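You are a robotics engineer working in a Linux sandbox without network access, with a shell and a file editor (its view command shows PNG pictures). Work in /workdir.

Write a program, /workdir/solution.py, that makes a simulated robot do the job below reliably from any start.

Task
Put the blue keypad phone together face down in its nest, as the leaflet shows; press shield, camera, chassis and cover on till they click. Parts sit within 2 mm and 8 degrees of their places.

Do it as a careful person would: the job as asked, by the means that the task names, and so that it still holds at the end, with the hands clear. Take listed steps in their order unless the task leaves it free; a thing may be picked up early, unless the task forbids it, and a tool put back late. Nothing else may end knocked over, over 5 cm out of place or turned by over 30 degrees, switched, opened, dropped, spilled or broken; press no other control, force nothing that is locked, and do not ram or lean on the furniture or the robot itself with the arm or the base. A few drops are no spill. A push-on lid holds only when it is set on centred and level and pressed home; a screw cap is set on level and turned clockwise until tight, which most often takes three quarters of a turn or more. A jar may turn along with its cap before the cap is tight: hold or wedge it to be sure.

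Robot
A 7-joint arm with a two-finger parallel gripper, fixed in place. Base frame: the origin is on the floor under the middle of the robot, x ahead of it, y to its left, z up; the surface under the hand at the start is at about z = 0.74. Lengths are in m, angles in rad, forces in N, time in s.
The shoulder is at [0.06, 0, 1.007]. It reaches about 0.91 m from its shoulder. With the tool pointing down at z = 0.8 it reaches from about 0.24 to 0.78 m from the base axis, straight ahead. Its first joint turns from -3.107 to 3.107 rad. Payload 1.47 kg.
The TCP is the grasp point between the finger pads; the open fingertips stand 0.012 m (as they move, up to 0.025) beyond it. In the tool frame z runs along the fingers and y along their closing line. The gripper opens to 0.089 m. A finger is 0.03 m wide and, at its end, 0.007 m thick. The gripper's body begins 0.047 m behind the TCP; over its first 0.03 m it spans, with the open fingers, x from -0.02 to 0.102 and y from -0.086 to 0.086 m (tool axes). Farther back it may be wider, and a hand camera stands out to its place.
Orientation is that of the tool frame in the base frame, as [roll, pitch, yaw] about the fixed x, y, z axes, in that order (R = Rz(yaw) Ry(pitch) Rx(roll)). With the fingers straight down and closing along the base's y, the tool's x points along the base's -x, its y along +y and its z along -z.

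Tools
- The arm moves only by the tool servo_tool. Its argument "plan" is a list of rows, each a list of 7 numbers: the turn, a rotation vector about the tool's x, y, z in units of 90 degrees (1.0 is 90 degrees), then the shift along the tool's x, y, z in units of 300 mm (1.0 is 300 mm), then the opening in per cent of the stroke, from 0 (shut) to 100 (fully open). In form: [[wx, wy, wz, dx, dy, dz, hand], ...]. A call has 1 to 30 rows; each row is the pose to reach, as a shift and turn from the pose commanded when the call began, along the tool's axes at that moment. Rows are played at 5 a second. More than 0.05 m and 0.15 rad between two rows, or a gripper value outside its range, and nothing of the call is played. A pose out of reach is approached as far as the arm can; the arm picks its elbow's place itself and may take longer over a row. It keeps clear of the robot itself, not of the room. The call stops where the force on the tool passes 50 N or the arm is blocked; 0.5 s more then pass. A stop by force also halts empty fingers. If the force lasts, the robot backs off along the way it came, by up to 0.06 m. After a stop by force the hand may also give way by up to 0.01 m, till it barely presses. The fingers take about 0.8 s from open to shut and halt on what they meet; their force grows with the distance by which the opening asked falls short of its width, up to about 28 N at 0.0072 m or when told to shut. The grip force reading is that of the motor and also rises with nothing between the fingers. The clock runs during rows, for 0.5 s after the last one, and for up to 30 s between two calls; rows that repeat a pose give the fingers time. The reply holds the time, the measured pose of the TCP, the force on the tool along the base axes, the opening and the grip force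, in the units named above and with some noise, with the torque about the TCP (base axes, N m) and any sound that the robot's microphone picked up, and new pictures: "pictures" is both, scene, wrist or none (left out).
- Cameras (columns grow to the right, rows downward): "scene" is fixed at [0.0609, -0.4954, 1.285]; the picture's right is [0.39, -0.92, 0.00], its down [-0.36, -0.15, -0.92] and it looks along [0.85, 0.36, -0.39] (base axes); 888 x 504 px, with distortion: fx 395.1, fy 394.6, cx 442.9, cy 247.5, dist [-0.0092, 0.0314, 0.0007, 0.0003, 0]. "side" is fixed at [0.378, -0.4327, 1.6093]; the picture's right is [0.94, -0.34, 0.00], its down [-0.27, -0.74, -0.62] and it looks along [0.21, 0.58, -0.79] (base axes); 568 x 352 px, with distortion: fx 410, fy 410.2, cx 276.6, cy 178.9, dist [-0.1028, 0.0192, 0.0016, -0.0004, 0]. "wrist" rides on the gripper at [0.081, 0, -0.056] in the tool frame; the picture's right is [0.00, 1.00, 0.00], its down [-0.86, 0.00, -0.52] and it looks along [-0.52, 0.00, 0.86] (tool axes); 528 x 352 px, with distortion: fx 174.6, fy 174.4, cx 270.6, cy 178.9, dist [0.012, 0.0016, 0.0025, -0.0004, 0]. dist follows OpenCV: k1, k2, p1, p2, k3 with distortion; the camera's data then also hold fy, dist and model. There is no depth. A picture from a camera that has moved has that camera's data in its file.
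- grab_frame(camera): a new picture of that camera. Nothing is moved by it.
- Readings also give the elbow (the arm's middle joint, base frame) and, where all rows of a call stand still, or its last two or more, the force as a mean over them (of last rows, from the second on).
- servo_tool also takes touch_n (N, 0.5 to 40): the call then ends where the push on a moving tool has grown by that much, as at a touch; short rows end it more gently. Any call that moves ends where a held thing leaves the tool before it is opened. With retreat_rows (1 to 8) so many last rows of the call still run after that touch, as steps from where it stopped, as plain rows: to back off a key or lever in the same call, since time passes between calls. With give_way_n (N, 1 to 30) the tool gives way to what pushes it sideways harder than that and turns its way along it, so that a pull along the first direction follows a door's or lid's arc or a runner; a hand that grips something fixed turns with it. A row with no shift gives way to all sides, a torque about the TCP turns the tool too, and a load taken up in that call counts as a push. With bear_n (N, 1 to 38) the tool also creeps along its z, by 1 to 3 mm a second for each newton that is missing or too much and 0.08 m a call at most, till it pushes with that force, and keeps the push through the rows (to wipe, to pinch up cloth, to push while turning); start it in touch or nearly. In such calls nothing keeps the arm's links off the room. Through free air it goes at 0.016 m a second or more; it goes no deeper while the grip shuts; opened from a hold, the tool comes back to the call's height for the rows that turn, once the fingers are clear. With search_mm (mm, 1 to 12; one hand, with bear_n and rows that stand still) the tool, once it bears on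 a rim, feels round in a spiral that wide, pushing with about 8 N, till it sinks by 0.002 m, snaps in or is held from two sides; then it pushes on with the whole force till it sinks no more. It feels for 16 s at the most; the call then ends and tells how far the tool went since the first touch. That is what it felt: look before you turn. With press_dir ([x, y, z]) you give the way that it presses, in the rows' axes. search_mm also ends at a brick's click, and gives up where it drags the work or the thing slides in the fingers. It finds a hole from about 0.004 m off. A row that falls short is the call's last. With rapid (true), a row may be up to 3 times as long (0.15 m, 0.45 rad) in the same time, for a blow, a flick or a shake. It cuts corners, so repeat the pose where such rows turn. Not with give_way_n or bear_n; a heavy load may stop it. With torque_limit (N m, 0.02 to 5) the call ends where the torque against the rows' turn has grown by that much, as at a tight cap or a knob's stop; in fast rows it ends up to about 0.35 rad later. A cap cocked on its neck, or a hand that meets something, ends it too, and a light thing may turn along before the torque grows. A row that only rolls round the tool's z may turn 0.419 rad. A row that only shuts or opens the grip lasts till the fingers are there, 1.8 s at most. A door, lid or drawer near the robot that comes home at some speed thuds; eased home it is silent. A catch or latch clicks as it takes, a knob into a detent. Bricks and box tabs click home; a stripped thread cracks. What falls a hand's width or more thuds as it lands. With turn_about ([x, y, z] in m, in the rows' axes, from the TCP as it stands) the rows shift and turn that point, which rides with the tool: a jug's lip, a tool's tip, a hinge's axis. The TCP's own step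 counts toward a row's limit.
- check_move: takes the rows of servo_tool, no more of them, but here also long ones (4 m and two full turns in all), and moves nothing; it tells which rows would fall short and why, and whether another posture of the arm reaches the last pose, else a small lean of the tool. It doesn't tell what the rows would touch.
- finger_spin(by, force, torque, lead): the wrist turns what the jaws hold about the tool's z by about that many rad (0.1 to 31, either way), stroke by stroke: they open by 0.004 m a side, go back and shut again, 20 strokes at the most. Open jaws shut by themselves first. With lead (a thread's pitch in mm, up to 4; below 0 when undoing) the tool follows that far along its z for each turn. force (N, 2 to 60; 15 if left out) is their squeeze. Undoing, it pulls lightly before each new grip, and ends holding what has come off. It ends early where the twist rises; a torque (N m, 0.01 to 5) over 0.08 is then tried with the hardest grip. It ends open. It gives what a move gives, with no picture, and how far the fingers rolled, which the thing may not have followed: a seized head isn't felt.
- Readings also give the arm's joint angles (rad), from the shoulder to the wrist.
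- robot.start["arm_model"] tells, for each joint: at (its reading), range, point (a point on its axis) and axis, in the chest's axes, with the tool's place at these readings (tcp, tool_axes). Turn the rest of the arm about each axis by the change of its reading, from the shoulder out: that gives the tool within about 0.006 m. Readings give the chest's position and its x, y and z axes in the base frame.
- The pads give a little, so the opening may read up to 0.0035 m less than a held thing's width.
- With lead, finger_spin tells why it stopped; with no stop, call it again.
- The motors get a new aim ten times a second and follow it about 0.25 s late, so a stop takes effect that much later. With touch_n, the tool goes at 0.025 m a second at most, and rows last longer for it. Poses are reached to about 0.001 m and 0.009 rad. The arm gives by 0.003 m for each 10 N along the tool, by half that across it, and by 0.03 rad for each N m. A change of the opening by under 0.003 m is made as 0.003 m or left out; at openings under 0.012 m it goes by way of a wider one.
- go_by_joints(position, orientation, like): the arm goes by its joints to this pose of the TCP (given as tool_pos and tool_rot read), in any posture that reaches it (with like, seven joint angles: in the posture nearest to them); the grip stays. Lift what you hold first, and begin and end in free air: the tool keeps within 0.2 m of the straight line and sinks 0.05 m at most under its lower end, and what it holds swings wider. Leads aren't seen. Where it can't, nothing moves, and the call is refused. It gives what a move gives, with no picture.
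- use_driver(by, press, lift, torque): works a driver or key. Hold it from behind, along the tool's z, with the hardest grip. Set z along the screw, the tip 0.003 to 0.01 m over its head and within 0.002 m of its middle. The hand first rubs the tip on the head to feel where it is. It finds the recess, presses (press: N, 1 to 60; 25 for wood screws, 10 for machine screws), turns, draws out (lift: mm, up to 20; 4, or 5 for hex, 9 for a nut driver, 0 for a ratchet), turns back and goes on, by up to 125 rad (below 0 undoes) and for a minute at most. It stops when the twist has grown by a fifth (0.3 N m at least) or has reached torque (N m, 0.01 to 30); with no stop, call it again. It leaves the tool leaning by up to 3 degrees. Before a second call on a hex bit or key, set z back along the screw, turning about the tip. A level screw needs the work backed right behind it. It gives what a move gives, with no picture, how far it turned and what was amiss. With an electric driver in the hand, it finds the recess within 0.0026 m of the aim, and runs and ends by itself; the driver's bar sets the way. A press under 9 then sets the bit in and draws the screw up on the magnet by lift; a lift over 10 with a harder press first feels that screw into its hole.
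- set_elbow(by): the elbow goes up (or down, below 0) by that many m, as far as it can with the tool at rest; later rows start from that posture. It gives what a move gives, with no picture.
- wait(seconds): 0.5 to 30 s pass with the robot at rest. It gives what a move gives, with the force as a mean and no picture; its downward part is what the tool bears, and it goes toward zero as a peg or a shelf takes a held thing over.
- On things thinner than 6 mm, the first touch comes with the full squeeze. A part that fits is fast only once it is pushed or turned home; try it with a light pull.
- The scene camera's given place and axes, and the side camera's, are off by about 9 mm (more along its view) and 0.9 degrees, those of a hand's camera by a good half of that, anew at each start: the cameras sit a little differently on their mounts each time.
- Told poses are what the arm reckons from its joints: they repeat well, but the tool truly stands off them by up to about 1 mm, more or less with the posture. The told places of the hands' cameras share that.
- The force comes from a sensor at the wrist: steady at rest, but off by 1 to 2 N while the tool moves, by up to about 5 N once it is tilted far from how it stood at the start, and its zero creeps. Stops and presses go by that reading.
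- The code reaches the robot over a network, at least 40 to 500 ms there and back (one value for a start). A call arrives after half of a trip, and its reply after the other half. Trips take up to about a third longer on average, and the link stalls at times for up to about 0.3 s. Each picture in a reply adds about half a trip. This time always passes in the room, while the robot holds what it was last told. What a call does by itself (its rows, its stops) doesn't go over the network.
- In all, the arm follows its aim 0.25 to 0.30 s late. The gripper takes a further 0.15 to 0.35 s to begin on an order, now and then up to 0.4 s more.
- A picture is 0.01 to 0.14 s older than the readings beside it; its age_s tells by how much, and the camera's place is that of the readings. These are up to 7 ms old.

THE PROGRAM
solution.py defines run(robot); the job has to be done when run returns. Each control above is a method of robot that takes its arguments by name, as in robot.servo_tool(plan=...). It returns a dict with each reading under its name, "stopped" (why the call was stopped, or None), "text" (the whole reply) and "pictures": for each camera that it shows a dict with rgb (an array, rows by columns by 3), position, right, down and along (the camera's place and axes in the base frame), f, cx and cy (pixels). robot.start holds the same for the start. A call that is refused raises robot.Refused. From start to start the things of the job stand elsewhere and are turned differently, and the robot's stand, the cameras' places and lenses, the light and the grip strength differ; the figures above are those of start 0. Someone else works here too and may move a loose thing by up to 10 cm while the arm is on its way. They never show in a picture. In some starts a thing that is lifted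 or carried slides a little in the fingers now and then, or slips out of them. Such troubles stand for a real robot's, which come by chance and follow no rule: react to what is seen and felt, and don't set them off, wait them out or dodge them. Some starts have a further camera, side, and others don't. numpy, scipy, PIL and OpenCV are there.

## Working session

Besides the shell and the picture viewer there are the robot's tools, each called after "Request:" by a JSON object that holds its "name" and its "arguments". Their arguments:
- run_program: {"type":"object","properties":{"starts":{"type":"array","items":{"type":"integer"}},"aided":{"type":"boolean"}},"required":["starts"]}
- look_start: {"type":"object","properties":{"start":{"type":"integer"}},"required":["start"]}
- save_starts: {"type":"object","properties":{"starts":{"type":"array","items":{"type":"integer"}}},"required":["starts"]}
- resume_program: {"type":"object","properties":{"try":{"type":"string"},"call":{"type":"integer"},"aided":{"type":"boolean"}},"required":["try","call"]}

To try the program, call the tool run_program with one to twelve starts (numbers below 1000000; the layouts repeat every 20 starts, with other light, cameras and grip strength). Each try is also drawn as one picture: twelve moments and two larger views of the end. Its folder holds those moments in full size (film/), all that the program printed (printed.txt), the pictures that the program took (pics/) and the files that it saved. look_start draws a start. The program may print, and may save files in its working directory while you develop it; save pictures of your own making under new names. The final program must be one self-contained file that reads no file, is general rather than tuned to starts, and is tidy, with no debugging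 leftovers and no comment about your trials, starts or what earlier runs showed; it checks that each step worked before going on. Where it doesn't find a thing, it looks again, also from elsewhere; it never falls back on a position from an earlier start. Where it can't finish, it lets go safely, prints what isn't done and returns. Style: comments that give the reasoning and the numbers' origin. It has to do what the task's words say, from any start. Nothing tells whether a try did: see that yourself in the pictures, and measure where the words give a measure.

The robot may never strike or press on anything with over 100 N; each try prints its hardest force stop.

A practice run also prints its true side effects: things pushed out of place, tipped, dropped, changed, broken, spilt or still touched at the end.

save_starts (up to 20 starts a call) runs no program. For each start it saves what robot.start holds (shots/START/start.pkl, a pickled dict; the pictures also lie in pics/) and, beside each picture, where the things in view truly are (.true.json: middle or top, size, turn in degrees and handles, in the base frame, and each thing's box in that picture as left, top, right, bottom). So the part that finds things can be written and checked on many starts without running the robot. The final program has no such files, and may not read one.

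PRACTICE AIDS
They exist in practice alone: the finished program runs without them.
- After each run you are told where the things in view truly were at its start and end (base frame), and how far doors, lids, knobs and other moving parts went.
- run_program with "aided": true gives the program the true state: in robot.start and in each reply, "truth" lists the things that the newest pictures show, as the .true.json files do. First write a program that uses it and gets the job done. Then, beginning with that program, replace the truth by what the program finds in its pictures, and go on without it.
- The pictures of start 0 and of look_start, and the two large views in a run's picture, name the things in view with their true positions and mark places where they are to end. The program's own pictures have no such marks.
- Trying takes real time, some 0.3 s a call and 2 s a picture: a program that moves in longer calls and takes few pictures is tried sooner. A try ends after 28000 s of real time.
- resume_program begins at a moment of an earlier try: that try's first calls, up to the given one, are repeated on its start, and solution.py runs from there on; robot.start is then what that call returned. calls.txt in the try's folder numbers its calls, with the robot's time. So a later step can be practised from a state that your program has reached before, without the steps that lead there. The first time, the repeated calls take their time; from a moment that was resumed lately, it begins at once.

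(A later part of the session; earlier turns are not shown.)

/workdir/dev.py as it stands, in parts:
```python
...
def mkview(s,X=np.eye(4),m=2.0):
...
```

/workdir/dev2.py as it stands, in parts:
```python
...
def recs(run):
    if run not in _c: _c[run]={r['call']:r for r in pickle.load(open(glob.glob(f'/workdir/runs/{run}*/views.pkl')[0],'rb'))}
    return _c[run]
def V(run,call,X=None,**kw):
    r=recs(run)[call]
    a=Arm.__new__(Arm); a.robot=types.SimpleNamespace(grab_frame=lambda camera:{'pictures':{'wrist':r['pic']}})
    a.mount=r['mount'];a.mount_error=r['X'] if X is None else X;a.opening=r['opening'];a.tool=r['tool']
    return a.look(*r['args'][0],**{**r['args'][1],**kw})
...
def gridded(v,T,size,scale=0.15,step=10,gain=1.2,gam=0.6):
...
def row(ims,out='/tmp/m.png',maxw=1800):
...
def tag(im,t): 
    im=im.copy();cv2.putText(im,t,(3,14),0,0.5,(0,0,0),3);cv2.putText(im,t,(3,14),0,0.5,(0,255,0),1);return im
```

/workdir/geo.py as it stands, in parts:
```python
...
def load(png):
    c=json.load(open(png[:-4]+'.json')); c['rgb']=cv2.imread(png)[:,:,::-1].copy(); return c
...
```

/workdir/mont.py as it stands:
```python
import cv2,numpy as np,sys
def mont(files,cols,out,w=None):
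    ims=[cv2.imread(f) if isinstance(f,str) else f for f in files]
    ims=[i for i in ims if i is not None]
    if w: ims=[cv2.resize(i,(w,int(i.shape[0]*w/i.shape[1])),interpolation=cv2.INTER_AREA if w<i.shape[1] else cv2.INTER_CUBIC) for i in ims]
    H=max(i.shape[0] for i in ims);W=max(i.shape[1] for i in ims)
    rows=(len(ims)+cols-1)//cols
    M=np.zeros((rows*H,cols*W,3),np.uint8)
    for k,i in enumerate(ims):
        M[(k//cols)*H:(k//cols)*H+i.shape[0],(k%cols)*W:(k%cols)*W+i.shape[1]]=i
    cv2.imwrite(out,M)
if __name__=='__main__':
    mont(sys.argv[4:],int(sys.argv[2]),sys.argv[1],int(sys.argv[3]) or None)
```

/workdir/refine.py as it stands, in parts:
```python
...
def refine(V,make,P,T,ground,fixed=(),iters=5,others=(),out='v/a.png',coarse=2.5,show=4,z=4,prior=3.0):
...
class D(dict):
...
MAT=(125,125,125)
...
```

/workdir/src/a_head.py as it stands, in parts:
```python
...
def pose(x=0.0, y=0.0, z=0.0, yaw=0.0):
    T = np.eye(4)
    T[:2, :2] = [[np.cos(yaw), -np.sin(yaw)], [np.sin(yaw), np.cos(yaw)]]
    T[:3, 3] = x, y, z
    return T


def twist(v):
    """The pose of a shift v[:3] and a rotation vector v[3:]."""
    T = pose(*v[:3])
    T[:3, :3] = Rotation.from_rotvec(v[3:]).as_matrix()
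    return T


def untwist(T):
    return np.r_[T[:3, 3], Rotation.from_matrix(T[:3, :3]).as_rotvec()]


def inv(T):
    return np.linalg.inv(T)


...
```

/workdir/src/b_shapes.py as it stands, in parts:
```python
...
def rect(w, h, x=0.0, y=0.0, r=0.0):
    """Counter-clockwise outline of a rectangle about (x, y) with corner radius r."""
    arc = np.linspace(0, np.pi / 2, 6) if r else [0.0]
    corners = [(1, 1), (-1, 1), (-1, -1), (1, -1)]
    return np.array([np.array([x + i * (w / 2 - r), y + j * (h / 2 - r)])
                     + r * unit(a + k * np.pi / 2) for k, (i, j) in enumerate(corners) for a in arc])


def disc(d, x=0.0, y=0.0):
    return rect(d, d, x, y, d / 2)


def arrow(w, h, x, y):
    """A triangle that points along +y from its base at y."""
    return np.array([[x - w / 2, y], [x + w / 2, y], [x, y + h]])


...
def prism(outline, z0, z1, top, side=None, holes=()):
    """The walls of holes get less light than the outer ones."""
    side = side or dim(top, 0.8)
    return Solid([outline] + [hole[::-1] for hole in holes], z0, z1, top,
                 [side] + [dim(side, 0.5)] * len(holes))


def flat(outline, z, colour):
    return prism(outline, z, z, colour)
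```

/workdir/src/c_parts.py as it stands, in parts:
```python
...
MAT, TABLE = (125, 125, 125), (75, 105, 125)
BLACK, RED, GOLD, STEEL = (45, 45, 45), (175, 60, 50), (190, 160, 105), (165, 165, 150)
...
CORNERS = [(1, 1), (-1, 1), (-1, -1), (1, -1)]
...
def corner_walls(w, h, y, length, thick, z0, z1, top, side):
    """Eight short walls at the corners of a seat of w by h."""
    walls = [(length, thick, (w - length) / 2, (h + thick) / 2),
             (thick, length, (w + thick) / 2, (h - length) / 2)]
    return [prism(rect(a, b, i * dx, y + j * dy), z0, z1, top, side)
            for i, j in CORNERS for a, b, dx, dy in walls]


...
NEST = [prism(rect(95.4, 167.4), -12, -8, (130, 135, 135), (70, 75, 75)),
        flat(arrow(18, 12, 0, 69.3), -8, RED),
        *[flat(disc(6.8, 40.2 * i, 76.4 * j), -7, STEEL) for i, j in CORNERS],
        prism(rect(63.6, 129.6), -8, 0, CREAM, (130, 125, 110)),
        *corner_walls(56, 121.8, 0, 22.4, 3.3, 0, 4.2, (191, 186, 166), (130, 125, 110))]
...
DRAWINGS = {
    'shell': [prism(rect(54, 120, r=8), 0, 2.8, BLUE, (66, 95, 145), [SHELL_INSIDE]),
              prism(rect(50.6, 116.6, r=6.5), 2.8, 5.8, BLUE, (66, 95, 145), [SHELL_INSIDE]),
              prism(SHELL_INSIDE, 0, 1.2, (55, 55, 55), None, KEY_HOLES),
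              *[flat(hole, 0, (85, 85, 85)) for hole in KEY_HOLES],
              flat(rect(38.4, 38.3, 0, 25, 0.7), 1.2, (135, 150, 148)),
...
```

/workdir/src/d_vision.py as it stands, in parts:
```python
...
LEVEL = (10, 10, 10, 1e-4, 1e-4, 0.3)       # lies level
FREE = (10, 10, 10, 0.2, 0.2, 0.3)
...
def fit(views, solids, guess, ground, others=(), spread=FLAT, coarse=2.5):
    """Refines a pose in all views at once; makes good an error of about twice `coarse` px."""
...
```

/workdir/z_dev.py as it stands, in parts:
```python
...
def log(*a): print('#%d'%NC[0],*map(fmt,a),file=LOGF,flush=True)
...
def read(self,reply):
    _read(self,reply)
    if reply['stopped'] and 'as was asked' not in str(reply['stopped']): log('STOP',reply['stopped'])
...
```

```bash
cd /workdir && tail -n +14 runs/012_start14/log.txt | grep -v " grip .* 0 0 0$"
```

```text
#26 == shell cands [(0.64, array([520., 153.])), (0.49, array([523., 153.])), (0.42, array([624., 139.]))]
#30 located 0.77 0.71 [520.20 150.43 753.69 -99.82°] 0.67 [520.17 150.40 754.03 -99.78°] TRUE [520, 151] yaw -100.0 tilt 0 z [753, 759]
#32 landed True [-0.13  0.08 -0.41  0.24]
#33 gripped 53.80 18.50 [0.1, -0.4, 0.5] [-0.16 -0.02 -0.21 -0.26]
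#34   in grip 0.62 [ 0.34 -0.34 -0.   -0.   -0.    0.02]
#37   carried 0.64 [-0.41 -0.06 -0.    0.    0.   -0.28] 53.80 18.50 TRUE [597, -5] yaw -90.0 tilt 0 z [782, 788]
#37   carrier 0.02 0.59 [-0.21  0.12 -0.    0.    0.   -0.12]
#42   hover True [-0.1   0.09  4.6  -0.09] [0.0, -0.6, 0.3]
#43   touch True [-0.    0.29  1.3  -0.09] [-0.5, -0.5, 1.0]
#45   released [ 0.1   0.39  1.3  -0.09] [0.1, -0.4, 0.6] []
#49   RESULT 0.60 [-0.07  0.32  1.02 -0.25  0.24 -0.14] TRUE [639, -3] yaw -90.0 tilt 0 z [754, 760]
#54   PAT: top above floor 1.40 model 5.80 [-0.1, -0.4, 2.2]
#55 == menu pad cands [(0.68, array([ 523., -149.])), (0.48, array([ 521., -150.])), (0.34, array([ 634., -284.]))]
#59 located 0.61 0.66 [522.97 -149.41 753.69 -73.65°] 0.64 [523.01 -149.44 754.45 -73.65°] TRUE [523, -149] yaw -74.0 tilt 0 z [753, 757]
#61 landed True [-0.02  0.17  0.08 -0.12]
#62 gripped 42.10 10.00 [0.2, -0.3, 0.5] [-0.02  0.18  0.18 -0.12]
#63   in grip 0.57 [-0.03 -0.21  0.   -0.    0.    0.49]
#66   carried 0.42 [-0.03  0.03  0.   -0.   -0.   -0.14] 42.10 9.50 TRUE [549, -4] yaw -90.0 tilt 1 z [780, 784]
#66   carrier 0.76 0.43 [-0.45 -0.1   0.01 -0.    0.   -0.07]
#68   hover True [ 0.16 -0.04  6.41 -0.02] [0.0, -0.5, 0.1]
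#70   released [ 0.16  0.06  6.51 -0.02] [0.0, -0.5, 0.1] []
#74   RESULT 0.72 [ 0.08  0.    0.96 -2.55 -0.25  0.06] TRUE [634, -3] yaw -90.0 tilt 0 z [754, 758]
#79   PAT: top above floor 3.90 model 4.01 [-0.9, -0.6, 2.6]
#80 == number pad cands [(0.84, array([ 686., -174.])), (0.51, array([ 703., -169.])), (0.5, array([ 668., -180.]))]
#84 located 0.82 0.89 [686.81 -175.16 753.70 -73.61°] 0.94 [686.68 -175.16 755.20 -73.65°] TRUE [686, -174] yaw -74.0 tilt 0 z [753, 757]
#86 landed True [-0.45  0.09 -0.12  0.13]
#87 gripped 42.10 8.50 [-0.5, -0.3, 0.3] [-0.45 -0.02 -0.12  0.13]
#88   in grip 0.92 [ 0.15 -0.19  0.   -0.   -0.   -0.05]
#91   carried 0.91 [-0.02 -0.02  0.   -0.   -0.   -0.02] 42.10 8.90 TRUE [524, -4] yaw -90.0 tilt 0 z [781, 785]
#91   carrier 0.68 0.19 [ 0.58 -0.12  0.   -0.    0.   -0.27]
#99   hover True [0.04 0.22 5.96 0.08] [-0.3, -0.5, 0.2]
#101   released [0.04 0.22 6.16 0.08] [-0.4, -0.6, 0.2] []
#105   RESULT 0.94 [ 0.15 -0.11  1.14  0.36 -0.34  1.19] TRUE [606, -3] yaw -89.0 tilt 0 z [754, 758]
#110   PAT: top above floor 3.90 model 4.01 [-1.1, -0.3, 2.6]
#111 == earpiece cands [(0.7, array([ 592., -127.])), (0.44, array([464., 145.])), (0.42, array([589., 245.]))]
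#115 located 0.74 0.90 [592.37 -126.45 753.69 -73.75°] 0.87 [592.37 -126.43 753.74 -73.64°] TRUE [592, -126] yaw -74.0 tilt 0 z [753, 756]
#117 landed True [ 0.17  0.38 -0.03 -0.07]
#118 gripped 16.00 17.20 [-0.4, -0.5, 0.5] [ 0.18  0.15  0.17 -0.12]
#119   in grip 0.84 [ 0.35 -0.66 -0.    0.   -0.    0.22]
#122   carried 0.42 [ 0.45 -0.63 -0.    0.   -0.   -2.09] 16.00 17.10 TRUE [616, -4] yaw -90.0 tilt 0 z [781, 784]
#122   carrier 0.71 0.93 [0.35 0.11 0.   0.   0.   0.76]
#125   hover True [-0.02 -0.    3.51  0.04] [-0.3, -0.3, 0.2]
#127   released [-0.02 -0.1   3.61  0.04] [-0.3, -0.4, 0.2] []
#131   RESULT 0.88 [ -0.15  -0.26   0.75 -16.21   2.04   0.52] TRUE [691, -3] yaw -89.0 tilt 0 z [755, 758]
#136   PAT: top above floor 3.80 model 4.21 [-0.4, -0.2, 2.5]
#137 == screen cands [(0.85, array([ 665., -103.])), (0.28, array([ 665., -109.])), (0.28, array([666., 317.]))]
#141 located 0.84 0.86 [665.68 -102.88 753.70 -73.60°] 0.87 [665.57 -102.91 754.68 -73.61°] TRUE [665, -102] yaw -74.0 tilt 0 z [753, 756]
#147 landed True [ 0.25 -0.39  0.17 -0.  ]
#148 gripped 41.30 19.00 [0.1, -0.2, 0.5] [ 0.26 -0.49  0.57 -0.  ]
#149   in grip 0.58 [ 0.77 -0.62 -0.    0.    0.    0.45]
#152   carried 0.74 [-0.03  0.26 -0.    0.    0.    0.23] 41.30 18.60 TRUE [583, -5] yaw -90.0 tilt 0 z [782, 785]
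#152   carrier 0.75 0.94 [-0.27 -0.81  0.   -0.    0.    0.08]
#164   hover True [-0.24  0.26  5.86  0.08] [-0.1, -0.3, 0.6]
#166   released [-0.24  0.16  5.86  0.08] [-0.1, -0.3, 0.6] []
#170   RESULT 0.82 [-0.17  0.07  1.18 -0.98 -0.21  0.04] TRUE [663, -3] yaw -90.0 tilt 0 z [755, 758]
#175   PAT: top above floor 3.70 model 4.21 [0.0, -0.2, 2.7]
#176 == board cands [(0.81, array([552., 322.])), (0.38, array([553., 323.])), (0.34, array([622.,  77.]))]
#180 located 0.85 0.65 [550.83 323.97 753.70 -99.90°] 0.66 [550.94 323.98 754.61 -99.90°] TRUE [551, 324] yaw -100.0 tilt 0 z [753, 756]
#182 landed True [-0.18 -0.38  0.04  0.09]
#183 gripped 47.60 17.60 [-0.3, 0.0, 0.5] [-0.29 -0.37  0.04  0.09]
#184   in grip 0.61 [ 0.79 -0.36  0.   -0.    0.    0.52]
#187   carried 0.67 [-0.02  0.04  0.   -0.    0.   -0.1 ] 47.60 18.10 TRUE [594, -5] yaw -89.0 tilt 0 z [788, 791]
#187   carrier 0.65 0.70 [ 0.81 -0.74  0.    0.   -0.   -0.1 ]
#197   hover True [-0.19 -0.02  4.82  0.04] [-0.1, -0.1, 0.6]
#199   released [-0.2  -0.02  4.92  0.04] [-0.1, -0.1, 0.7] []
#203   RESULT 0.65 [-0.16  1.03  1.67  0.42  1.1  -0.09] TRUE [639, -4] yaw -90.0 tilt 3 z [758, 763]
#208   PAT: top above floor 5.30 model 5.32 [-0.1, -0.4, 0.8]
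#209 == camera cands [(0.77, array([ 607., -178.])), (0.64, array([ 607., -178.])), (0.57, array([523., 249.]))]
#213 located 0.82 0.92 [607.11 -177.02 753.69 -73.27°] 0.87 [607.14 -177.07 753.95 -73.32°] TRUE [607, -177] yaw -74.0 tilt 0 z [753, 758]
#216 landed True [-0.31 -0.13  0.14 -0.06]
#217 gripped 9.00 19.40 [-0.1, -0.3, 0.8] [-0.61 -0.63  0.04 -0.16]
#218   in grip 0.68 [ 0.44 -0.55 -0.    0.   -0.    0.79]
#221   carried 0.77 [ 0.07  0.24 -0.    0.   -0.   -0.17] 9.00 19.40 TRUE [611, -6] yaw -90.0 tilt 0 z [784, 788]
#221   carrier 0.70 0.96 [-0.33 -0.46  0.   -0.    0.   -0.11]
#229   hover True [ 0.22  0.22  2.34 -0.03] [0.1, -0.2, 0.8]
#231   released [ 0.12  0.12  2.34 -0.03] [0.0, -0.1, 0.7] []
#235   RESULT 0.45 [-0.19  1.14  2.11  3.03 -2.51  2.52] TRUE [686, -4] yaw -90.0 tilt 0 z [761, 765]
#240   PAT: top above floor 10.70 model 10.30 [0.0, 0.0, 2.5]
#241   press 8 10.20 [-1.8, -0.5, 8.5] []
#242   press 14 10.10 [-3.3, -0.7, 13.8] []
#243    TEXT ['heard: snap']
#243   press 20 9.20 [-9.0, -0.5, 20.5] ['heard: snap']
#244   press 26 9.10 [-12.8, -0.4, 26.3] []
#245   press 32 9.00 [-16.8, -0.3, 32.8] []
#246   press 38 9.00 [-18.5, -0.6, 38.1] []
#249   PAT: top above floor 9.40 [-2.9, 0.0, 5.6]
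#250 == shield cands [(0.49, array([ 708., -249.])), (0.43, array([690., 136.])), (0.42, array([ 745., -267.]))]
#254 located 0.51 0.77 [708.05 -248.92 753.69 -73.69°] 0.70 [708.04 -248.92 754.35 -73.70°] TRUE [708, -248] yaw -74.0 tilt 0 z [753, 756]
#256 landed True [ 0.29  0.37 -0.31 -0.17]
#257 gripped 30.00 18.30 [-0.2, -0.2, 0.7] [ 0.39  0.27  0.09 -0.17]
#258   in grip 0.14 [ 0.91  1.25  0.   -0.    0.    1.88]
#261   carried 0.50 [-0.88 -2.01 -0.   -0.    0.   -0.56] 30.00 18.60 TRUE [582, -5] yaw -90.0 tilt 0 z [785, 788]
#261   carrier 0.71 0.99 [-0.55  1.26  0.    0.    0.   -0.04]
#268   hover True [-0.24 -0.11  2.39 -0.  ] [-0.2, -0.2, 0.7]
#270   released [-0.19 -0.01  2.49 -0.03] [-0.1, -0.1, 1.0] []
#274   RESULT 0.68 [ 0.75 -0.18  2.03 -3.59 -1.14 -0.4 ] TRUE [667, -4] yaw -90.0 tilt 0 z [761, 764]
#280   PAT: top above floor 9.70 model 8.30 [-0.3, 0.0, 3.2]
#281   press 8 9.40 [-2.3, 1.1, 8.0] []
#282   press 14 8.90 [-6.3, 1.3, 14.5] []
#283   press 20 8.60 [-8.1, 1.0, 20.5] []
#284    TEXT ['heard: snap']
#284   press 26 7.50 [-12.2, 1.5, 25.1] ['heard: snap']
#285   press 32 7.40 [-17.5, 1.7, 33.1] []
#286   press 38 7.30 [-20.5, 2.2, 37.8] []
#289   PAT: top above floor 8.20 [-0.9, 1.0, 5.7]
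#290 == motor cands [(0.85, array([ 637., -278.])), (0.63, array([ 635., -279.])), (0.52, array([678., -99.]))]
#294 located 0.91 0.83 [636.23 -278.41 753.69 -89.91°] 0.70 [636.20 -278.38 754.57 -89.91°] TRUE [636, -277] yaw -74.0 tilt 0 z [753, 757]
#297 landed True [-0.3   0.35  0.    0.16]
#298 gripped 10.10 19.30 [0.1, -0.3, 0.9] [-0.25  0.48  0.1   0.06]
#299   in grip 0.34 [ -0.36  -0.93  -0.    -0.    -0.   -13.84]
#302   carried 0.46 [ 0.27  0.58 -0.    0.   -0.    2.13] 10.10 19.50 TRUE [686, 89] yaw -74.0 tilt 0 z [785, 788]
#302   carrier 0.72 0.66 [ 0.99 -0.35  0.    0.   -0.   -0.22]
#311   hover True [0.11 0.06 3.   0.02] [0.0, 0.0, 0.9]
#313   released [ 0.11 -0.04  3.1   0.02] [0.0, 0.0, 0.8] []
#317   RESULT 0.82 [ 0.11 -0.05  0.76 -0.33  0.82 -2.88] TRUE [687, 11] yaw -73.0 tilt 0 z [759, 763]
#322   PAT: top above floor 9.00 model 9.31 [-0.1, -0.2, 3.1]
#323 == torch cands [(0.81, array([ 622., -228.])), (0.74, array([ 621., -229.])), (0.59, array([ 622., -228.]))]
#328 located 0.77 0.95 [621.70 -228.53 753.69 -73.76°] 0.60 [621.74 -228.52 754.79 -73.83°] TRUE [622, -228] yaw -74.0 tilt 0 z [753, 758]
#330 landed True [0.15 0.16 0.09 0.2 ]
#331 gripped 8.20 22.00 [-0.2, -0.5, 1.1] [ 0.01  0.02  0.29 -0.05]
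#332   in grip -0.21 [-0.55  0.3  -0.    0.    0.   -0.  ]
#335   carried -0.56 [-0.39 -0.1  -0.    0.    0.    0.87] 8.20 21.30 TRUE [687, -96] yaw -90.0 tilt 0 z [784, 788]
#335   carrier 0.67 0.68 [-0.26 -0.58 -0.    0.    0.    0.06]
#339   hover True [ 0.01 -0.14  3.03 -0.03] [-0.2, -0.3, 0.9]
#341   released [-0.09 -0.14  3.13 -0.03] [0.0, -0.4, 0.9] []
#345   RESULT 0.72 [-0.86  0.81  2.65  4.01  7.73 -0.7 ] TRUE [686, -19] yaw -91.0 tilt 0 z [759, 764]
#350   PAT: top above floor 9.40 model 10.31 [0.1, -0.7, 3.0]
#351 == SIM cands [(0.61, array([ 564., -291.])), (0.27, array([ 567., -299.])), (0.25, array([ 565., -290.]))]
#355 located 0.81 0.77 [563.78 -291.00 753.69 -73.67°] 0.76 [563.75 -291.00 754.00 -73.57°] TRUE [564, -290] yaw -74.0 tilt 0 z [753, 754]
#357 landed True [ 0.    0.17 -0.03  0.21]
#358 gripped 25.00 18.80 [-0.1, -0.7, 1.1] [ 0.01  0.07  0.17 -0.19]
#359   in grip 0.62 [-0.07  0.12  0.   -0.    0.    0.62]
#362   carried 0.52 [ 0.01 -0.5   0.   -0.    0.   -1.23] 25.00 18.70 TRUE [546, -5] yaw -90.0 tilt 0 z [786, 787]
#362   carrier 0.74 0.42 [-0.36  0.43  0.    0.    0.   -0.22]
#365   hover True [ 0.13 -0.04  4.85  0.02] [-0.1, -0.6, 0.9]
#367   released [0.13 0.01 4.85 0.02] [-0.1, -0.5, 0.9] []
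#371   RESULT 0.78 [-0.28 -0.6   1.01  3.38  0.53  0.19] TRUE [629, -3] yaw -90.0 tilt 0 z [759, 760]
#376   PAT: top above floor 6.50 model 6.30 [-0.5, -0.6, 3.1]
#377 == speaker cands [(0.79, array([ 544., -222.])), (0.51, array([ 542., -222.])), (0.39, array([515., 136.]))]
#381 located 0.79 0.90 [543.78 -221.63 753.69 -73.64°] 0.91 [543.78 -221.63 754.85 -73.45°] TRUE [544, -221] yaw -74.0 tilt 0 z [753, 757]
#386 landed True [-0.01  0.14  0.2   0.05]
#387 gripped 21.80 18.30 [0.2, -0.6, 0.8] [0.09 0.14 0.4  0.05]
#388   in grip 0.83 [-0.   -0.01 -0.   -0.    0.    0.35]
#391   carried 0.76 [-0.2  -0.37 -0.    0.    0.   -0.58] 21.80 18.80 TRUE [509, -5] yaw -90.0 tilt 0 z [784, 789]
#391   carrier 0.33 0.12 [-0.5   0.05  0.   -0.    0.    0.46]
#393   hover True [-0.02  0.08  2.57  0.01] [0.1, -0.5, 0.8]
#395   released [-0.02 -0.02  2.67  0.01] [0.2, -0.5, 0.9] []
#399   RESULT 0.83 [-0.11  0.21  0.91  3.84  2.95 -0.66] TRUE [593, -4] yaw -90.0 tilt 0 z [759, 764]
#404   PAT: top above floor 9.50 model 9.30 [-0.1, -0.7, 3.4]
#405 == chassis cands [(0.84, array([535., 236.])), (0.67, array([535., 237.])), (0.42, array([555., 317.]))]
#409 located 0.78 0.79 [535.66 237.18 753.69 -100.01°] 0.76 [535.57 237.28 754.43 -100.01°] TRUE [535, 238] yaw -100.0 tilt 0 z [753, 761]
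#412 landed True [-0.2  -0.22 -0.31 -0.16]
#413 gripped 53.80 18.80 [-0.2, -0.5, 1.3] [ 0.07 -0.21 -0.01 -0.16]
#414   in grip 0.78 [ 0.48 -0.06 -0.   -0.    0.   -0.06]
#417   carried 0.62 [-0.11  0.11 -0.   -0.    0.    0.04] 53.80 18.50 TRUE [596, -6] yaw -90.0 tilt 0 z [784, 793]
#417   carrier 0.39 0.63 [-0.5  -0.44  0.    0.   -0.   -1.73]
#423   hover True [ 0.2  -0.12  4.63 -0.12] [0.1, -0.8, 1.3]
#424   touch True [0.47 0.53 0.73 0.18] [0.1, -0.5, 1.3]
#426   released [-0.6  -0.4   1.13 -0.  ] [0.3, -0.8, 1.1] []
#430   RESULT 0.57 [-0.31  1.15  1.    0.07 -0.34  1.45] TRUE [639, -3] yaw -90.0 tilt 0 z [758, 767]
#435   PAT: top above floor 12.50 model 11.62 [-0.3, -0.5, 3.1]
#436   press 8 12.20 [-0.9, -0.6, 7.5] []
#437   press 14 11.70 [-3.3, -0.7, 13.3] []
#438   press 20 11.50 [-8.3, -0.7, 20.5] []
#439   press 26 11.40 [-10.7, -0.7, 26.2] []
#440   press 32 11.30 [-14.6, -0.6, 33.1] []
#441   press 38 11.30 [-17.6, -0.5, 38.1] []
#444   PAT: top above floor 12.10 [-1.9, -0.7, 5.5]
#445 == battery cands [(0.72, array([653., 134.])), (0.44, array([ 689., -168.])), (0.43, array([446., 155.]))]
#449 located 0.78 0.71 [652.96 135.27 753.69 -100.06°] 0.72 [652.88 135.26 754.72 -100.03°] TRUE [652, 136] yaw -100.0 tilt 0 z [753, 758]
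#452 landed True [ 0.31  0.09 -0.06  0.05]
#453 gripped 33.90 17.90 [0.0, -0.4, 1.1] [ 0.01  0.08 -0.26  0.05]
#454   in grip 0.68 [ 0.23 -0.26 -0.    0.   -0.    0.2 ]
#457   carried 0.78 [-0.03  0.06  0.   -0.   -0.   -0.04] 33.90 18.50 TRUE [552, -4] yaw -90.0 tilt 0 z [785, 791]
#457   carrier 0.50 0.45 [ 0.15  1.58  0.   -0.   -0.   -0.02]
#466   hover True [ 0.24 -0.02  6.31 -0.1 ] [0.0, -0.7, 0.7]
#468   released [ 0.24 -0.02  6.31 -0.1 ] [-0.2, -0.7, 0.9] []
#472   RESULT 0.00 [ 0. -0.  0.  0. -0.  0.] TRUE [631, -4] yaw -90.0 tilt 2 z [763, 771]
#477   PAT: top above floor 14.50 model 12.10 [0.4, -0.6, 2.6]
#478 == cover cands [(0.87, array([676., 263.])), (0.33, array([667., 208.])), (0.31, array([682., 300.]))]
#478 grip cover 0 0 0.00
#480 grip cover 0 0 0.00
#482 located 0.77 0.59 [675.80 262.99 753.69 -10.17°] 0.59 [675.74 262.89 754.75 -10.14°] TRUE [675, 264] yaw -10.0 tilt 0 z [753, 759]
#487 landed True [-0.38  0.1   0.09 -0.04]
#488 gripped 53.80 18.50 [0.2, -1.1, 1.9] [-0.38 -0.03  0.49 -0.04]
#489   in grip 0.65 [-0.4  -0.32 -0.    0.   -0.   -0.12]
#492   carried 0.62 [-0.01  0.07  0.    0.   -0.    0.08] 53.80 17.90 TRUE [599, -5] yaw -90.0 tilt 0 z [790, 796]
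#492   carrier 0.59 0.62 [-0.07 -1.5   0.    0.   -0.    0.03]
#500   hover True [0.1  0.05 4.62 0.21] [0.1, -0.6, 0.7]
#501   touch True [0.1  0.05 1.62 0.21] [0.2, -0.7, 1.0]
#503   released [0.1  0.05 1.72 0.21] [0.1, -0.7, 0.6] []
#507   RESULT 0.60 [-0.13  0.63  3.07  0.36  0.23  0.21] TRUE [639, -4] yaw -90.0 tilt 0 z [766, 772]
#512   PAT: top above floor 17.40 model 15.30 [0.2, -0.7, 3.1]
#513   press 8 17.30 [-1.7, -0.6, 8.0] []
#514   press 14 17.10 [-3.8, -0.8, 14.0] []
#515   press 20 16.60 [-8.5, -0.6, 21.2] []
#516    TEXT ['heard: snap']
#516   press 26 15.40 [-10.6, -0.6, 25.0] ['heard: snap']
#517    TEXT ['heard: snap']
#517   press 32 14.50 [-14.8, -0.4, 32.4] ['heard: snap']
#518   press 38 14.40 [-18.9, -0.1, 39.4] []
#521   PAT: top above floor 15.10 [0.2, -0.7, 4.8]
```

```bash
cd /workdir
python - <<'E'
from dev2 import *
import glob
g=lambda p:[tag(cv2.imread(f),f.split('ov_')[1]) for f in sorted(glob.glob('runs/012_start14/ov_*'+p+'*'))]
row([cv2.resize(i,None,fx=.75,fy=.75,interpolation=cv2.INTER_AREA) for i in g('chassis_d')+g('board_d')+g('battery_f')]+g('torch_b')+g('torch_c')+g('shield_b')+g('shield_c')+g('motor_c')+g('earpiece_c')+g('camera_c'))
E
```

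```text
(no output)
```

View /tmp/m.png

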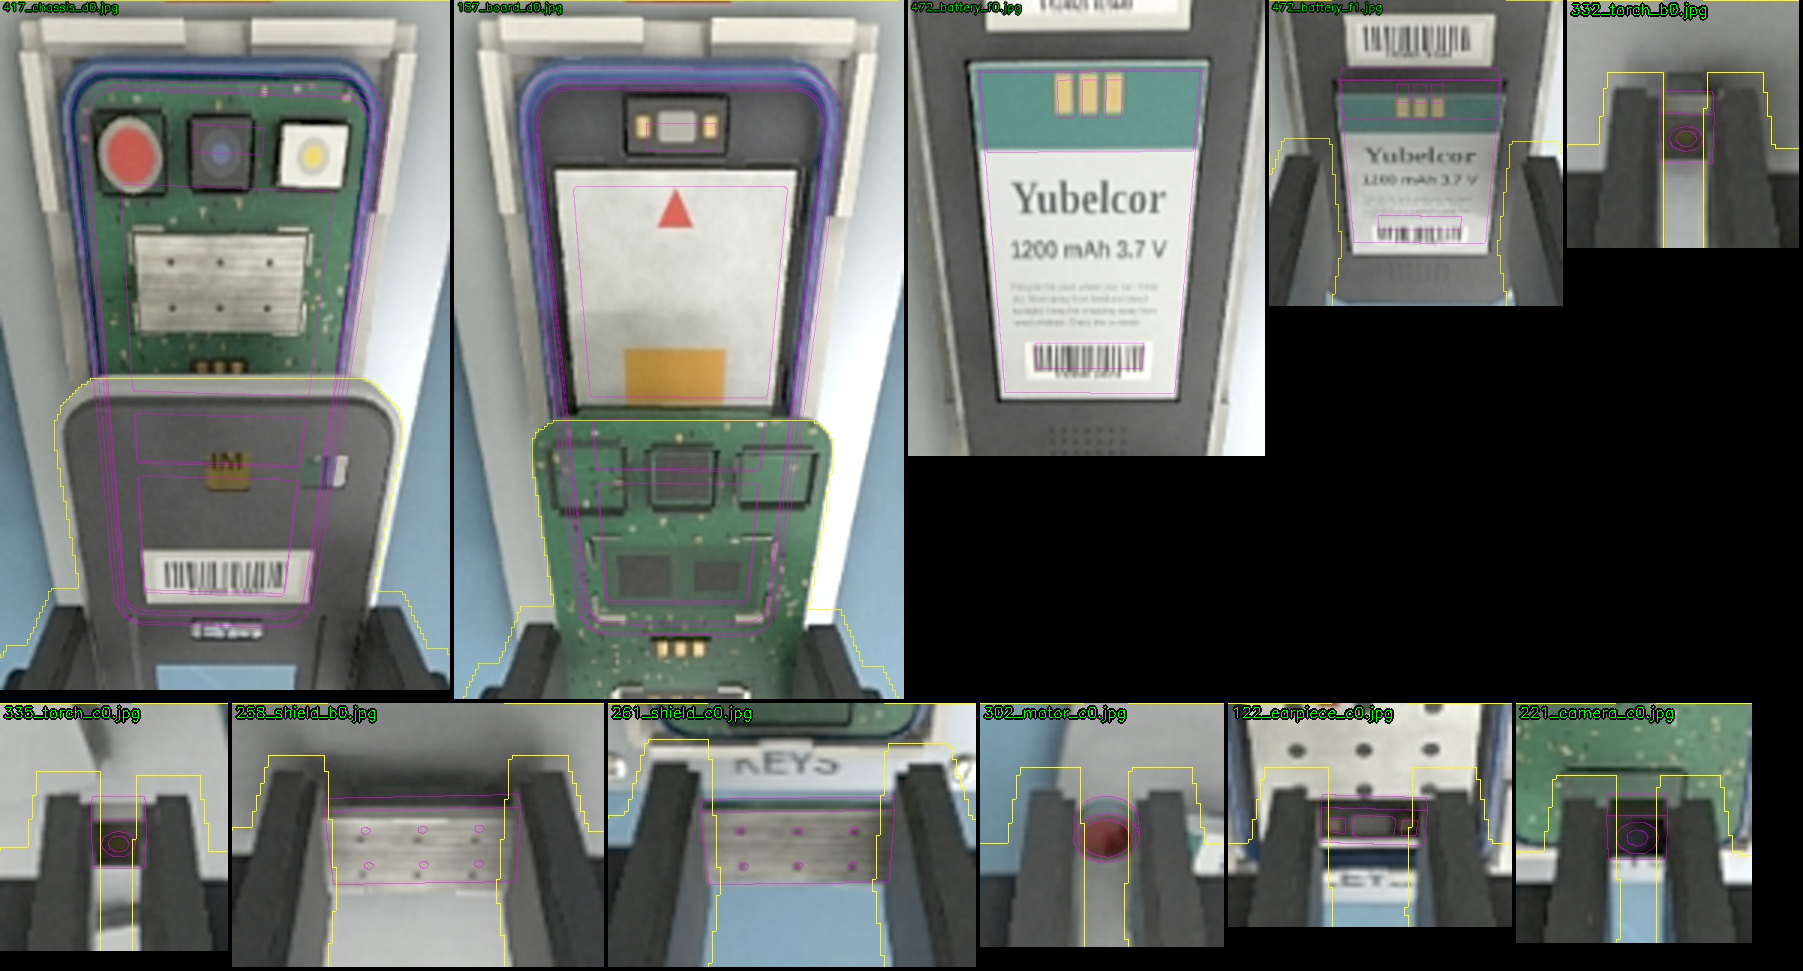

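```bash
cd /workdir && cat refine.py | head -70; cat > t2.py <<'E'
from dev2 import *
run='012'
R=recs(run);calls=sorted(R)
print(calls[:24])
cal=[5,7,9,11,13]
vs=[V(run,c,X=np.eye(4)) for c in cal]
G=[(637.54,-7.05,761.07),(642,-3.67,761.47),(636.57,-5.21,761.18),(636.61,-6.51,761.15),(640.57,-6.56,761.59)]
fits=[fit([v],NEST,pose(*g,-Q),TABLE,spread=FREE,coarse=1.5) for v,g in zip(vs,G)]
def solve(floor):
    sights=[inv(v.camera)@f.pose for v,f in zip(vs,fits)]
    spread=np.diag([0.1,0.1,0.1,5e-4,5e-4,5e-4])**2
    W=[np.linalg.cholesky(inv(inv(f.info)+spread)).T for f in fits]
    def m(p):
        T=pose(p[6],p[7],floor,p[8])
        return np.concatenate([w@untwist(inv(v.told@twist(p[:6])@s)@T) for v,s,w in zip(vs,sights,W)])
    r=least_squares(m,[0]*6+[639,-4,-Q],loss='soft_l1',f_scale=2,x_scale=[1,1,1,.01,.01,.01,1,1,.01])
    return twist(r.x[:6]),r.x,r.cost
import re
L=open(glob.glob(f'runs/{run}*/log.txt')[0]).read()
loc=[(n,int(c),[float(x) for x in p.split()]) for n,c,p in re.findall(r'== (.*?) cands.*?#(\d+) located .*?\] \S+ \[(.*?)°',L,re.S)]
for floor in (754.9,754.4,753.9,753.4):
    X,p,cost=solve(floor);print(floor,p[:3],np.degrees(p[3:6]),p[6:8],'cost',round(cost,1))
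    out=[]
    for n,c,q in loc:
        i=calls.index(c);vv=[V(run,calls[i-1],X=X),V(run,c,X=X)]
        f=fit(vv,DRAWINGS[n],pose(*q[:3],np.radians(q[3])),MAT,spread=LEVEL,coarse=1.5);out.append(f.pose[2,3]-753.9)
    print('   ',np.array(out),np.mean(out))
print([l[0] for l in loc])
E
python t2.py
```

```text
from dev import *
import dev
def resid(v,solids,T,ground,box,near,others=()):
    u0,v0,u1,v1=box
    fine,faces=draw(v,[(solids,T),*others],box)
    paints={ground:[0]}
    for n,(_,c,_) in enumerate(faces,1): paints.setdefault(c,[]).append(n)
    def share(ns):
        t=np.zeros(256,np.uint8);t[ns]=255
        return cv2.resize(cv2.LUT(fine,t),(u1-u0,v1-v0),interpolation=cv2.INTER_AREA).astype(np.float32)/255
    clear=cv2.erode(v.clear[v0:v1,u0:u1],np.ones((3,3))).astype(np.float32)
    if near is None:
        return (cv2.dilate((share([n for n,f in enumerate(faces,1) if f[0]==0])>0).astype(np.uint8),np.ones((7,7)))>0)&(clear>0)
    s=0.7;W=[blur(clear,k)[...,None]+1e-4 for k in (s,2*s+1.5)]
    def edges(im):
        im=im*clear[...,None];return blur(im,s)/W[0]-blur(im,2*s+1.5)/W[1]
    pic=v.rgb[v0:v1,u0:u1];sh=blur(np.dstack([share(n) for n in paints.values()]),LENS_BLUR)
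    dr=np.array(list(paints),np.float32);g=pic[near].mean(0)/(sh[near]@dr).mean(0);dr*=g
    A,b=edges(sh)[near],edges(pic)[near]
    col=dr+np.linalg.solve(A.T@A+0.14*np.eye(len(dr)),A.T@(b-A@dr))
    resid.means={c:np.round(np.median(pic[m],0)).astype(int) for c,m in ((c,(sh[...,k]>0.8)&(clear>0)) for k,c in enumerate(paints)) if m.sum()>3}
    return (b-A@col).ravel()
def refine(V,make,P,T,ground,fixed=(),iters=5,others=(),out='v/a.png',coarse=2.5,show=4,z=4,prior=3.0):
    P=dict(P,Z=T[2,3]);keys=[k for k in P if k not in fixed];P0=dict(P)
    Ts=[fit(v,make(P),T,ground,others,coarse=coarse).pose for v in V]
    def at(T,p):
        T=T.copy();T[2,3]=p['Z'];return T
    for it in range(iters):
        sol=make(P);F=[fit(v,sol,at(T,P),ground,others,coarse=0) for v,T in zip(V,Ts)];Ts=[f.pose for f in F]
        B=[roi(v,sol,T,14) for v,T in zip(V,Ts)];N=[resid(v,sol,T,ground,b,None,others) for v,T,b in zip(V,Ts,B)]
        def R(p,d=np.zeros(6)):
            s=make(p);return [resid(v,s,at(T,p)@twist(d),ground,b,n,others) for v,T,b,n in zip(V,Ts,B,N)]
        r0=R(P);h=0.3
        J=[[(a-b)/(2*h) for a,b in zip(R(dict(P,**{k:P[k]+h})),R(dict(P,**{k:P[k]-h})))] for k in keys]
        Jp=[[(a-b)/2 for a,b in zip(R(P,d),R(P,-d))] for d in np.diag([.3,.3,0,0,0,.01])[[0,1,5]]]
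        H=np.zeros((len(keys),)*2);g=np.zeros(len(keys))
        for i in range(len(V)):
            w=np.sqrt(1/(1+(r0[i]/(6*np.median(abs(r0[i]))))**2))/np.std(r0[i])/6
            A=np.array([j[i]*w for j in J]).T;Q=np.linalg.qr(np.array([j[i]*w for j in Jp]).T)[0];A=A-Q@(Q.T@A)
            H+=A.T@A;g+=A.T@(r0[i]*w)
        d0=np.array([P[k]-P0[k] for k in keys])
        H+=np.eye(len(keys))/prior**2;st=-np.linalg.solve(H,g+d0/prior**2)
        for k,s in zip(keys,np.clip(st,-.8,.8)): P[k]+=s
    sd=np.sqrt(np.diag(inv(H)))
    print('  '.join(f'{k}={P[k]:.2f}({s:.2f})' for k,s in zip(keys,sd)))
    print('scores',[round(f.score,2) for f in F],'poses',[(round(T[0,3],1),round(T[1,3],1),round(np.degrees(yaw_of(T)),1)) for T in Ts])
    resid(V[0],sol,Ts[0],ground,B[0],N[0],others);print('colours',{k:tuple(int(x) for x in m) for k,m in resid.means.items()})
    ims=[overlay(v,[(make(P),at(T,P)),*others],b,z=z) for v,T,b in list(zip(V,Ts,B))[:show]]
    if out: mont(ims,min(4,len(ims)),out)
    return P,ims
class D(dict):
    __getattr__=dict.__getitem__
L=pickle.load(open('runs/007_start14/shots.pkl','rb'));X=np.load('X14.npy')
G=lambda n:[mkview(s,X) for s in L if s['tag']==n]
MAT=(125,125,125)
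np.set_printoptions(legacy='1.25')
[3, 5, 7, 9, 11, 13, 20, 22, 24, 26, 28, 30, 34, 37, 44, 47, 49, 57, 59, 63, 66, 69, 72, 74]
754.9 [-1.84 -1.94  6.14] [ 0.38 -0.32 -0.21] [639.27  -3.96] cost 30.5
    [ 0.19  0.58  1.36 -0.14  0.86  0.76  0.15  0.55  0.73  1.51  0.2   0.99  0.67  0.88  0.89] 0.6792316068206294
754.4 [-1.84 -2.18  6.57] [ 0.37 -0.32 -0.21] [639.31  -3.96] cost 25.5
    [-0.29  0.08  0.88 -0.61  0.33  0.28 -0.37  0.04  0.26  1.04 -0.3   0.5   0.22  0.4   0.41] 0.19102455124221554
753.9 [-1.83 -2.43  7.  ] [ 0.35 -0.32 -0.21] [639.35  -3.97] cost 22.6
    [-0.77 -0.35  0.39 -1.1  -0.12 -0.21 -0.81 -0.38 -0.22  0.56 -0.73  0.04 -0.28 -0.08 -0.06] -0.27463055907962824
753.4 [-1.83 -2.69  7.43] [ 0.34 -0.32 -0.22] [639.39  -3.97] cost 22.1
    [-1.25 -0.87 -0.1  -1.57 -0.59 -0.69 -1.37 -0.84 -0.67  0.06 -1.22 -0.44 -0.75 -0.55 -0.54] -0.7603298283045964
['shell', 'menu pad', 'number pad', 'earpiece', 'screen', 'board', 'camera', 'shield', 'motor', 'torch', 'SIM', 'speaker', 'chassis', 'battery', 'cover']
```

```bash
cd /workdir && cat >> t2.py <<'E'
X,p,_=solve(754.2);np.save('X012.npy',X)
E
python t2.py >/dev/null; cat > t3.py <<'E'
from dev2 import *
X=np.load('X012.npy')
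ims=[gridded(V('012',49,X),pose(639.3,-3.7,754.9+1.2,-Q),(70,135),scale=.16,gain=1.5),
gridded(V('012',47,X),pose(639.3,-3.7,754.9+1.2,-Q),(70,135),scale=.16,gain=1.5),
gridded(V('012',407,X),pose(535.6,237.2,753.9+7.6,np.radians(-100)),(70,135),scale=.16,gain=1.5),
gridded(V('012',430,X),pose(639.8,-3.7,754.9+12.2,-Q),(70,135),scale=.16,gain=1.5)]
row(ims)
E
python t3.py
```

```text
(no output)
```

View /tmp/m.png

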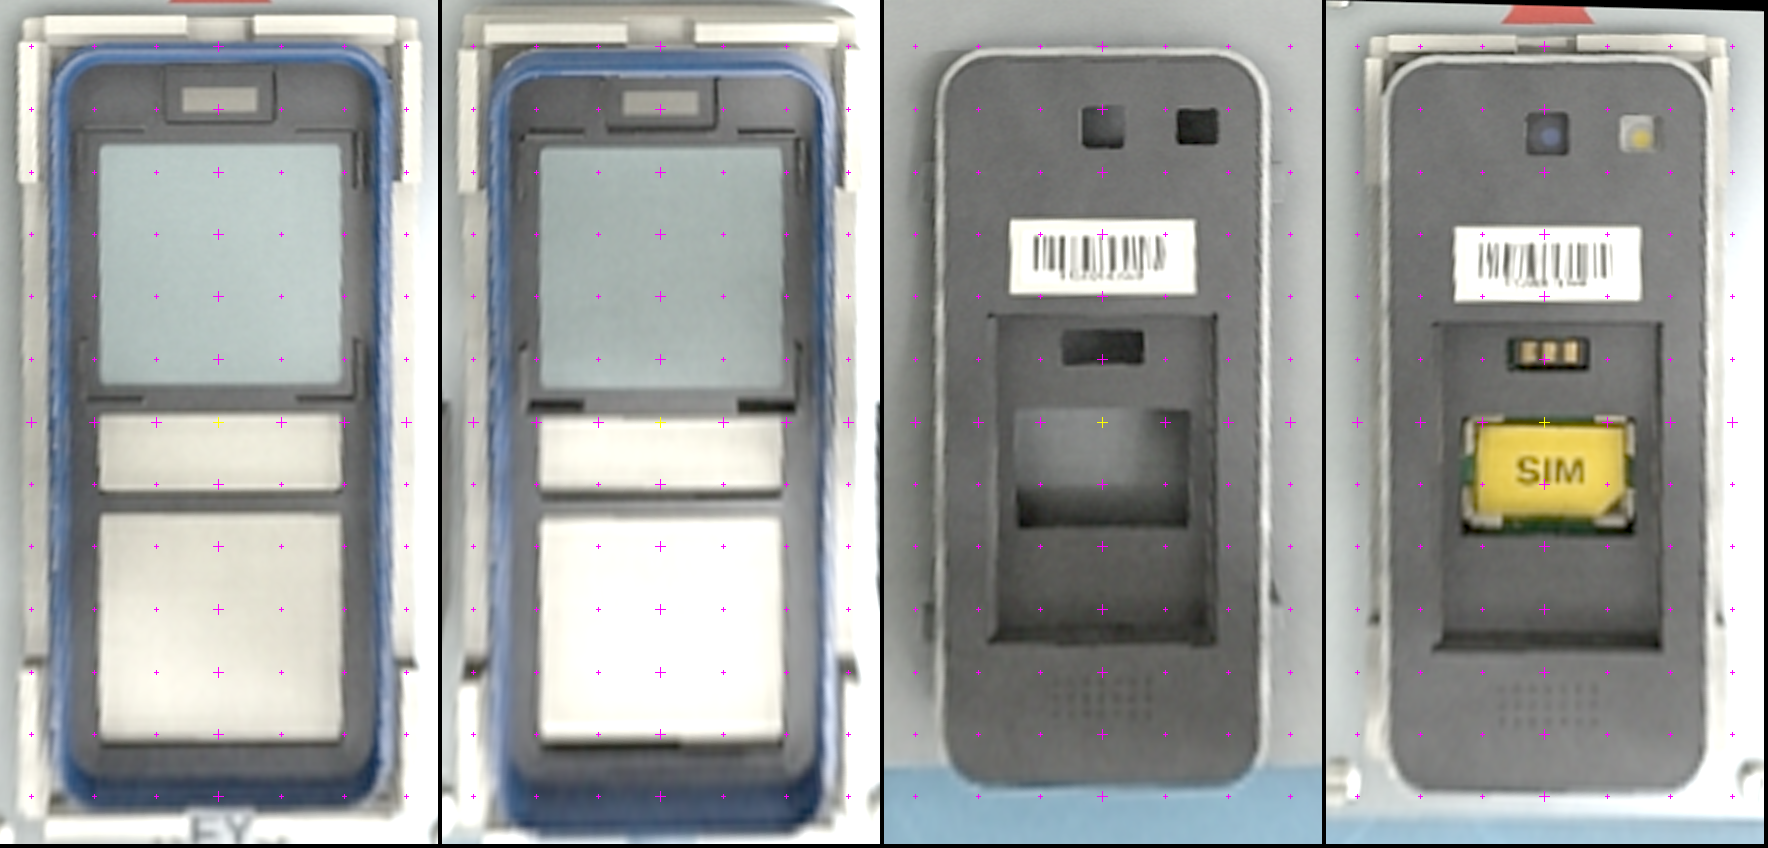

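```bash
cd /workdir && cat > t4.py <<'E'
import refine as RF, dev2, numpy as np
from refine import *
X=np.load('X012.npy')
print(set(s['tag'] for s in L))
G=lambda n:[mkview(s,X) for s in L if s['tag']==n]
V=lambda r,cs:[dev2.V(r,c,X) for c in cs]
CREAM=dev.CREAM
def nest(p):
    p=D(p)
    return [prism(rect(p.bw,p.bh),-14,p.bz,(130,135,135),(70,75,75)),flat(arrow(p.aw,p.ah,0,p.ay),p.bz,RED),
        *[flat(disc(6.8,p.sx*i,p.sy*j),p.sz,STEEL) for i,j in CORNERS],
        prism(rect(p.kw,p.kh),p.bz,p.kz,CREAM,(130,125,110)),
        *corner_walls(p.iw,p.ih,0,p.l,p.t,p.kz,p.wz,(191,186,166),(130,125,110))]
P=dict(bw=95.4,bh=167.4,bz=-8.7,aw=18,ah=12,ay=69.3,sx=40.2,sy=76.4,sz=-7.7,kw=63.6,kh=129.6,kz=0,iw=56,ih=121.8,l=22.4,t=3.3,wz=3.5)
vs=[[v] for v in V('012',[5,7,9,11,13])+V('011',[5,7,9,11,13])]
refine([sum(vs[:5],[])][0:1] and vs,nest,P,pose(639.3,-3.96,754.9,-np.pi/2),TABLE,fixed=('Z',),iters=4,out='/tmp/m.png',z=2) if 0 else None
import inspect;print(inspect.signature(refine))
E
sed -n 1,200p refine.py | grep -n "fit(v," ; ls *.py | tr '\n' ' '; python t4.py
```

```text
25:    Ts=[fit(v,make(P),T,ground,others,coarse=coarse).pose for v in V]
29:        sol=make(P);F=[fit(v,sol,at(T,P),ground,others,coarse=0) for v,T in zip(V,Ts)];Ts=[f.pose for f in F]
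build.py dev.py dev2.py geo.py lib0.py mont.py old_vision.py r1.py r2.py r3.py r4.py refine.py solution.py survey.py survey2.py t1.py t2.py t3.py t4.py t5.py t6.py t7.py t8.py x_land.py z_dev.py {'ringer speaker', 'green menu pad', 'coin motor', 'blue battery cover', 'small screen module', 'steel board shield', 'blue front shell', 'over', 'rear chassis', 'small grey battery', 'white number pad', 'square camera', 'fingers', 'black earpiece', 'white torch module', 'yellow sim card', 'nest', 'long green board'}
(V, make, P, T, ground, fixed=(), iters=5, others=(), out='v/a.png', coarse=2.5, show=4, z=4, prior=3.0)
```

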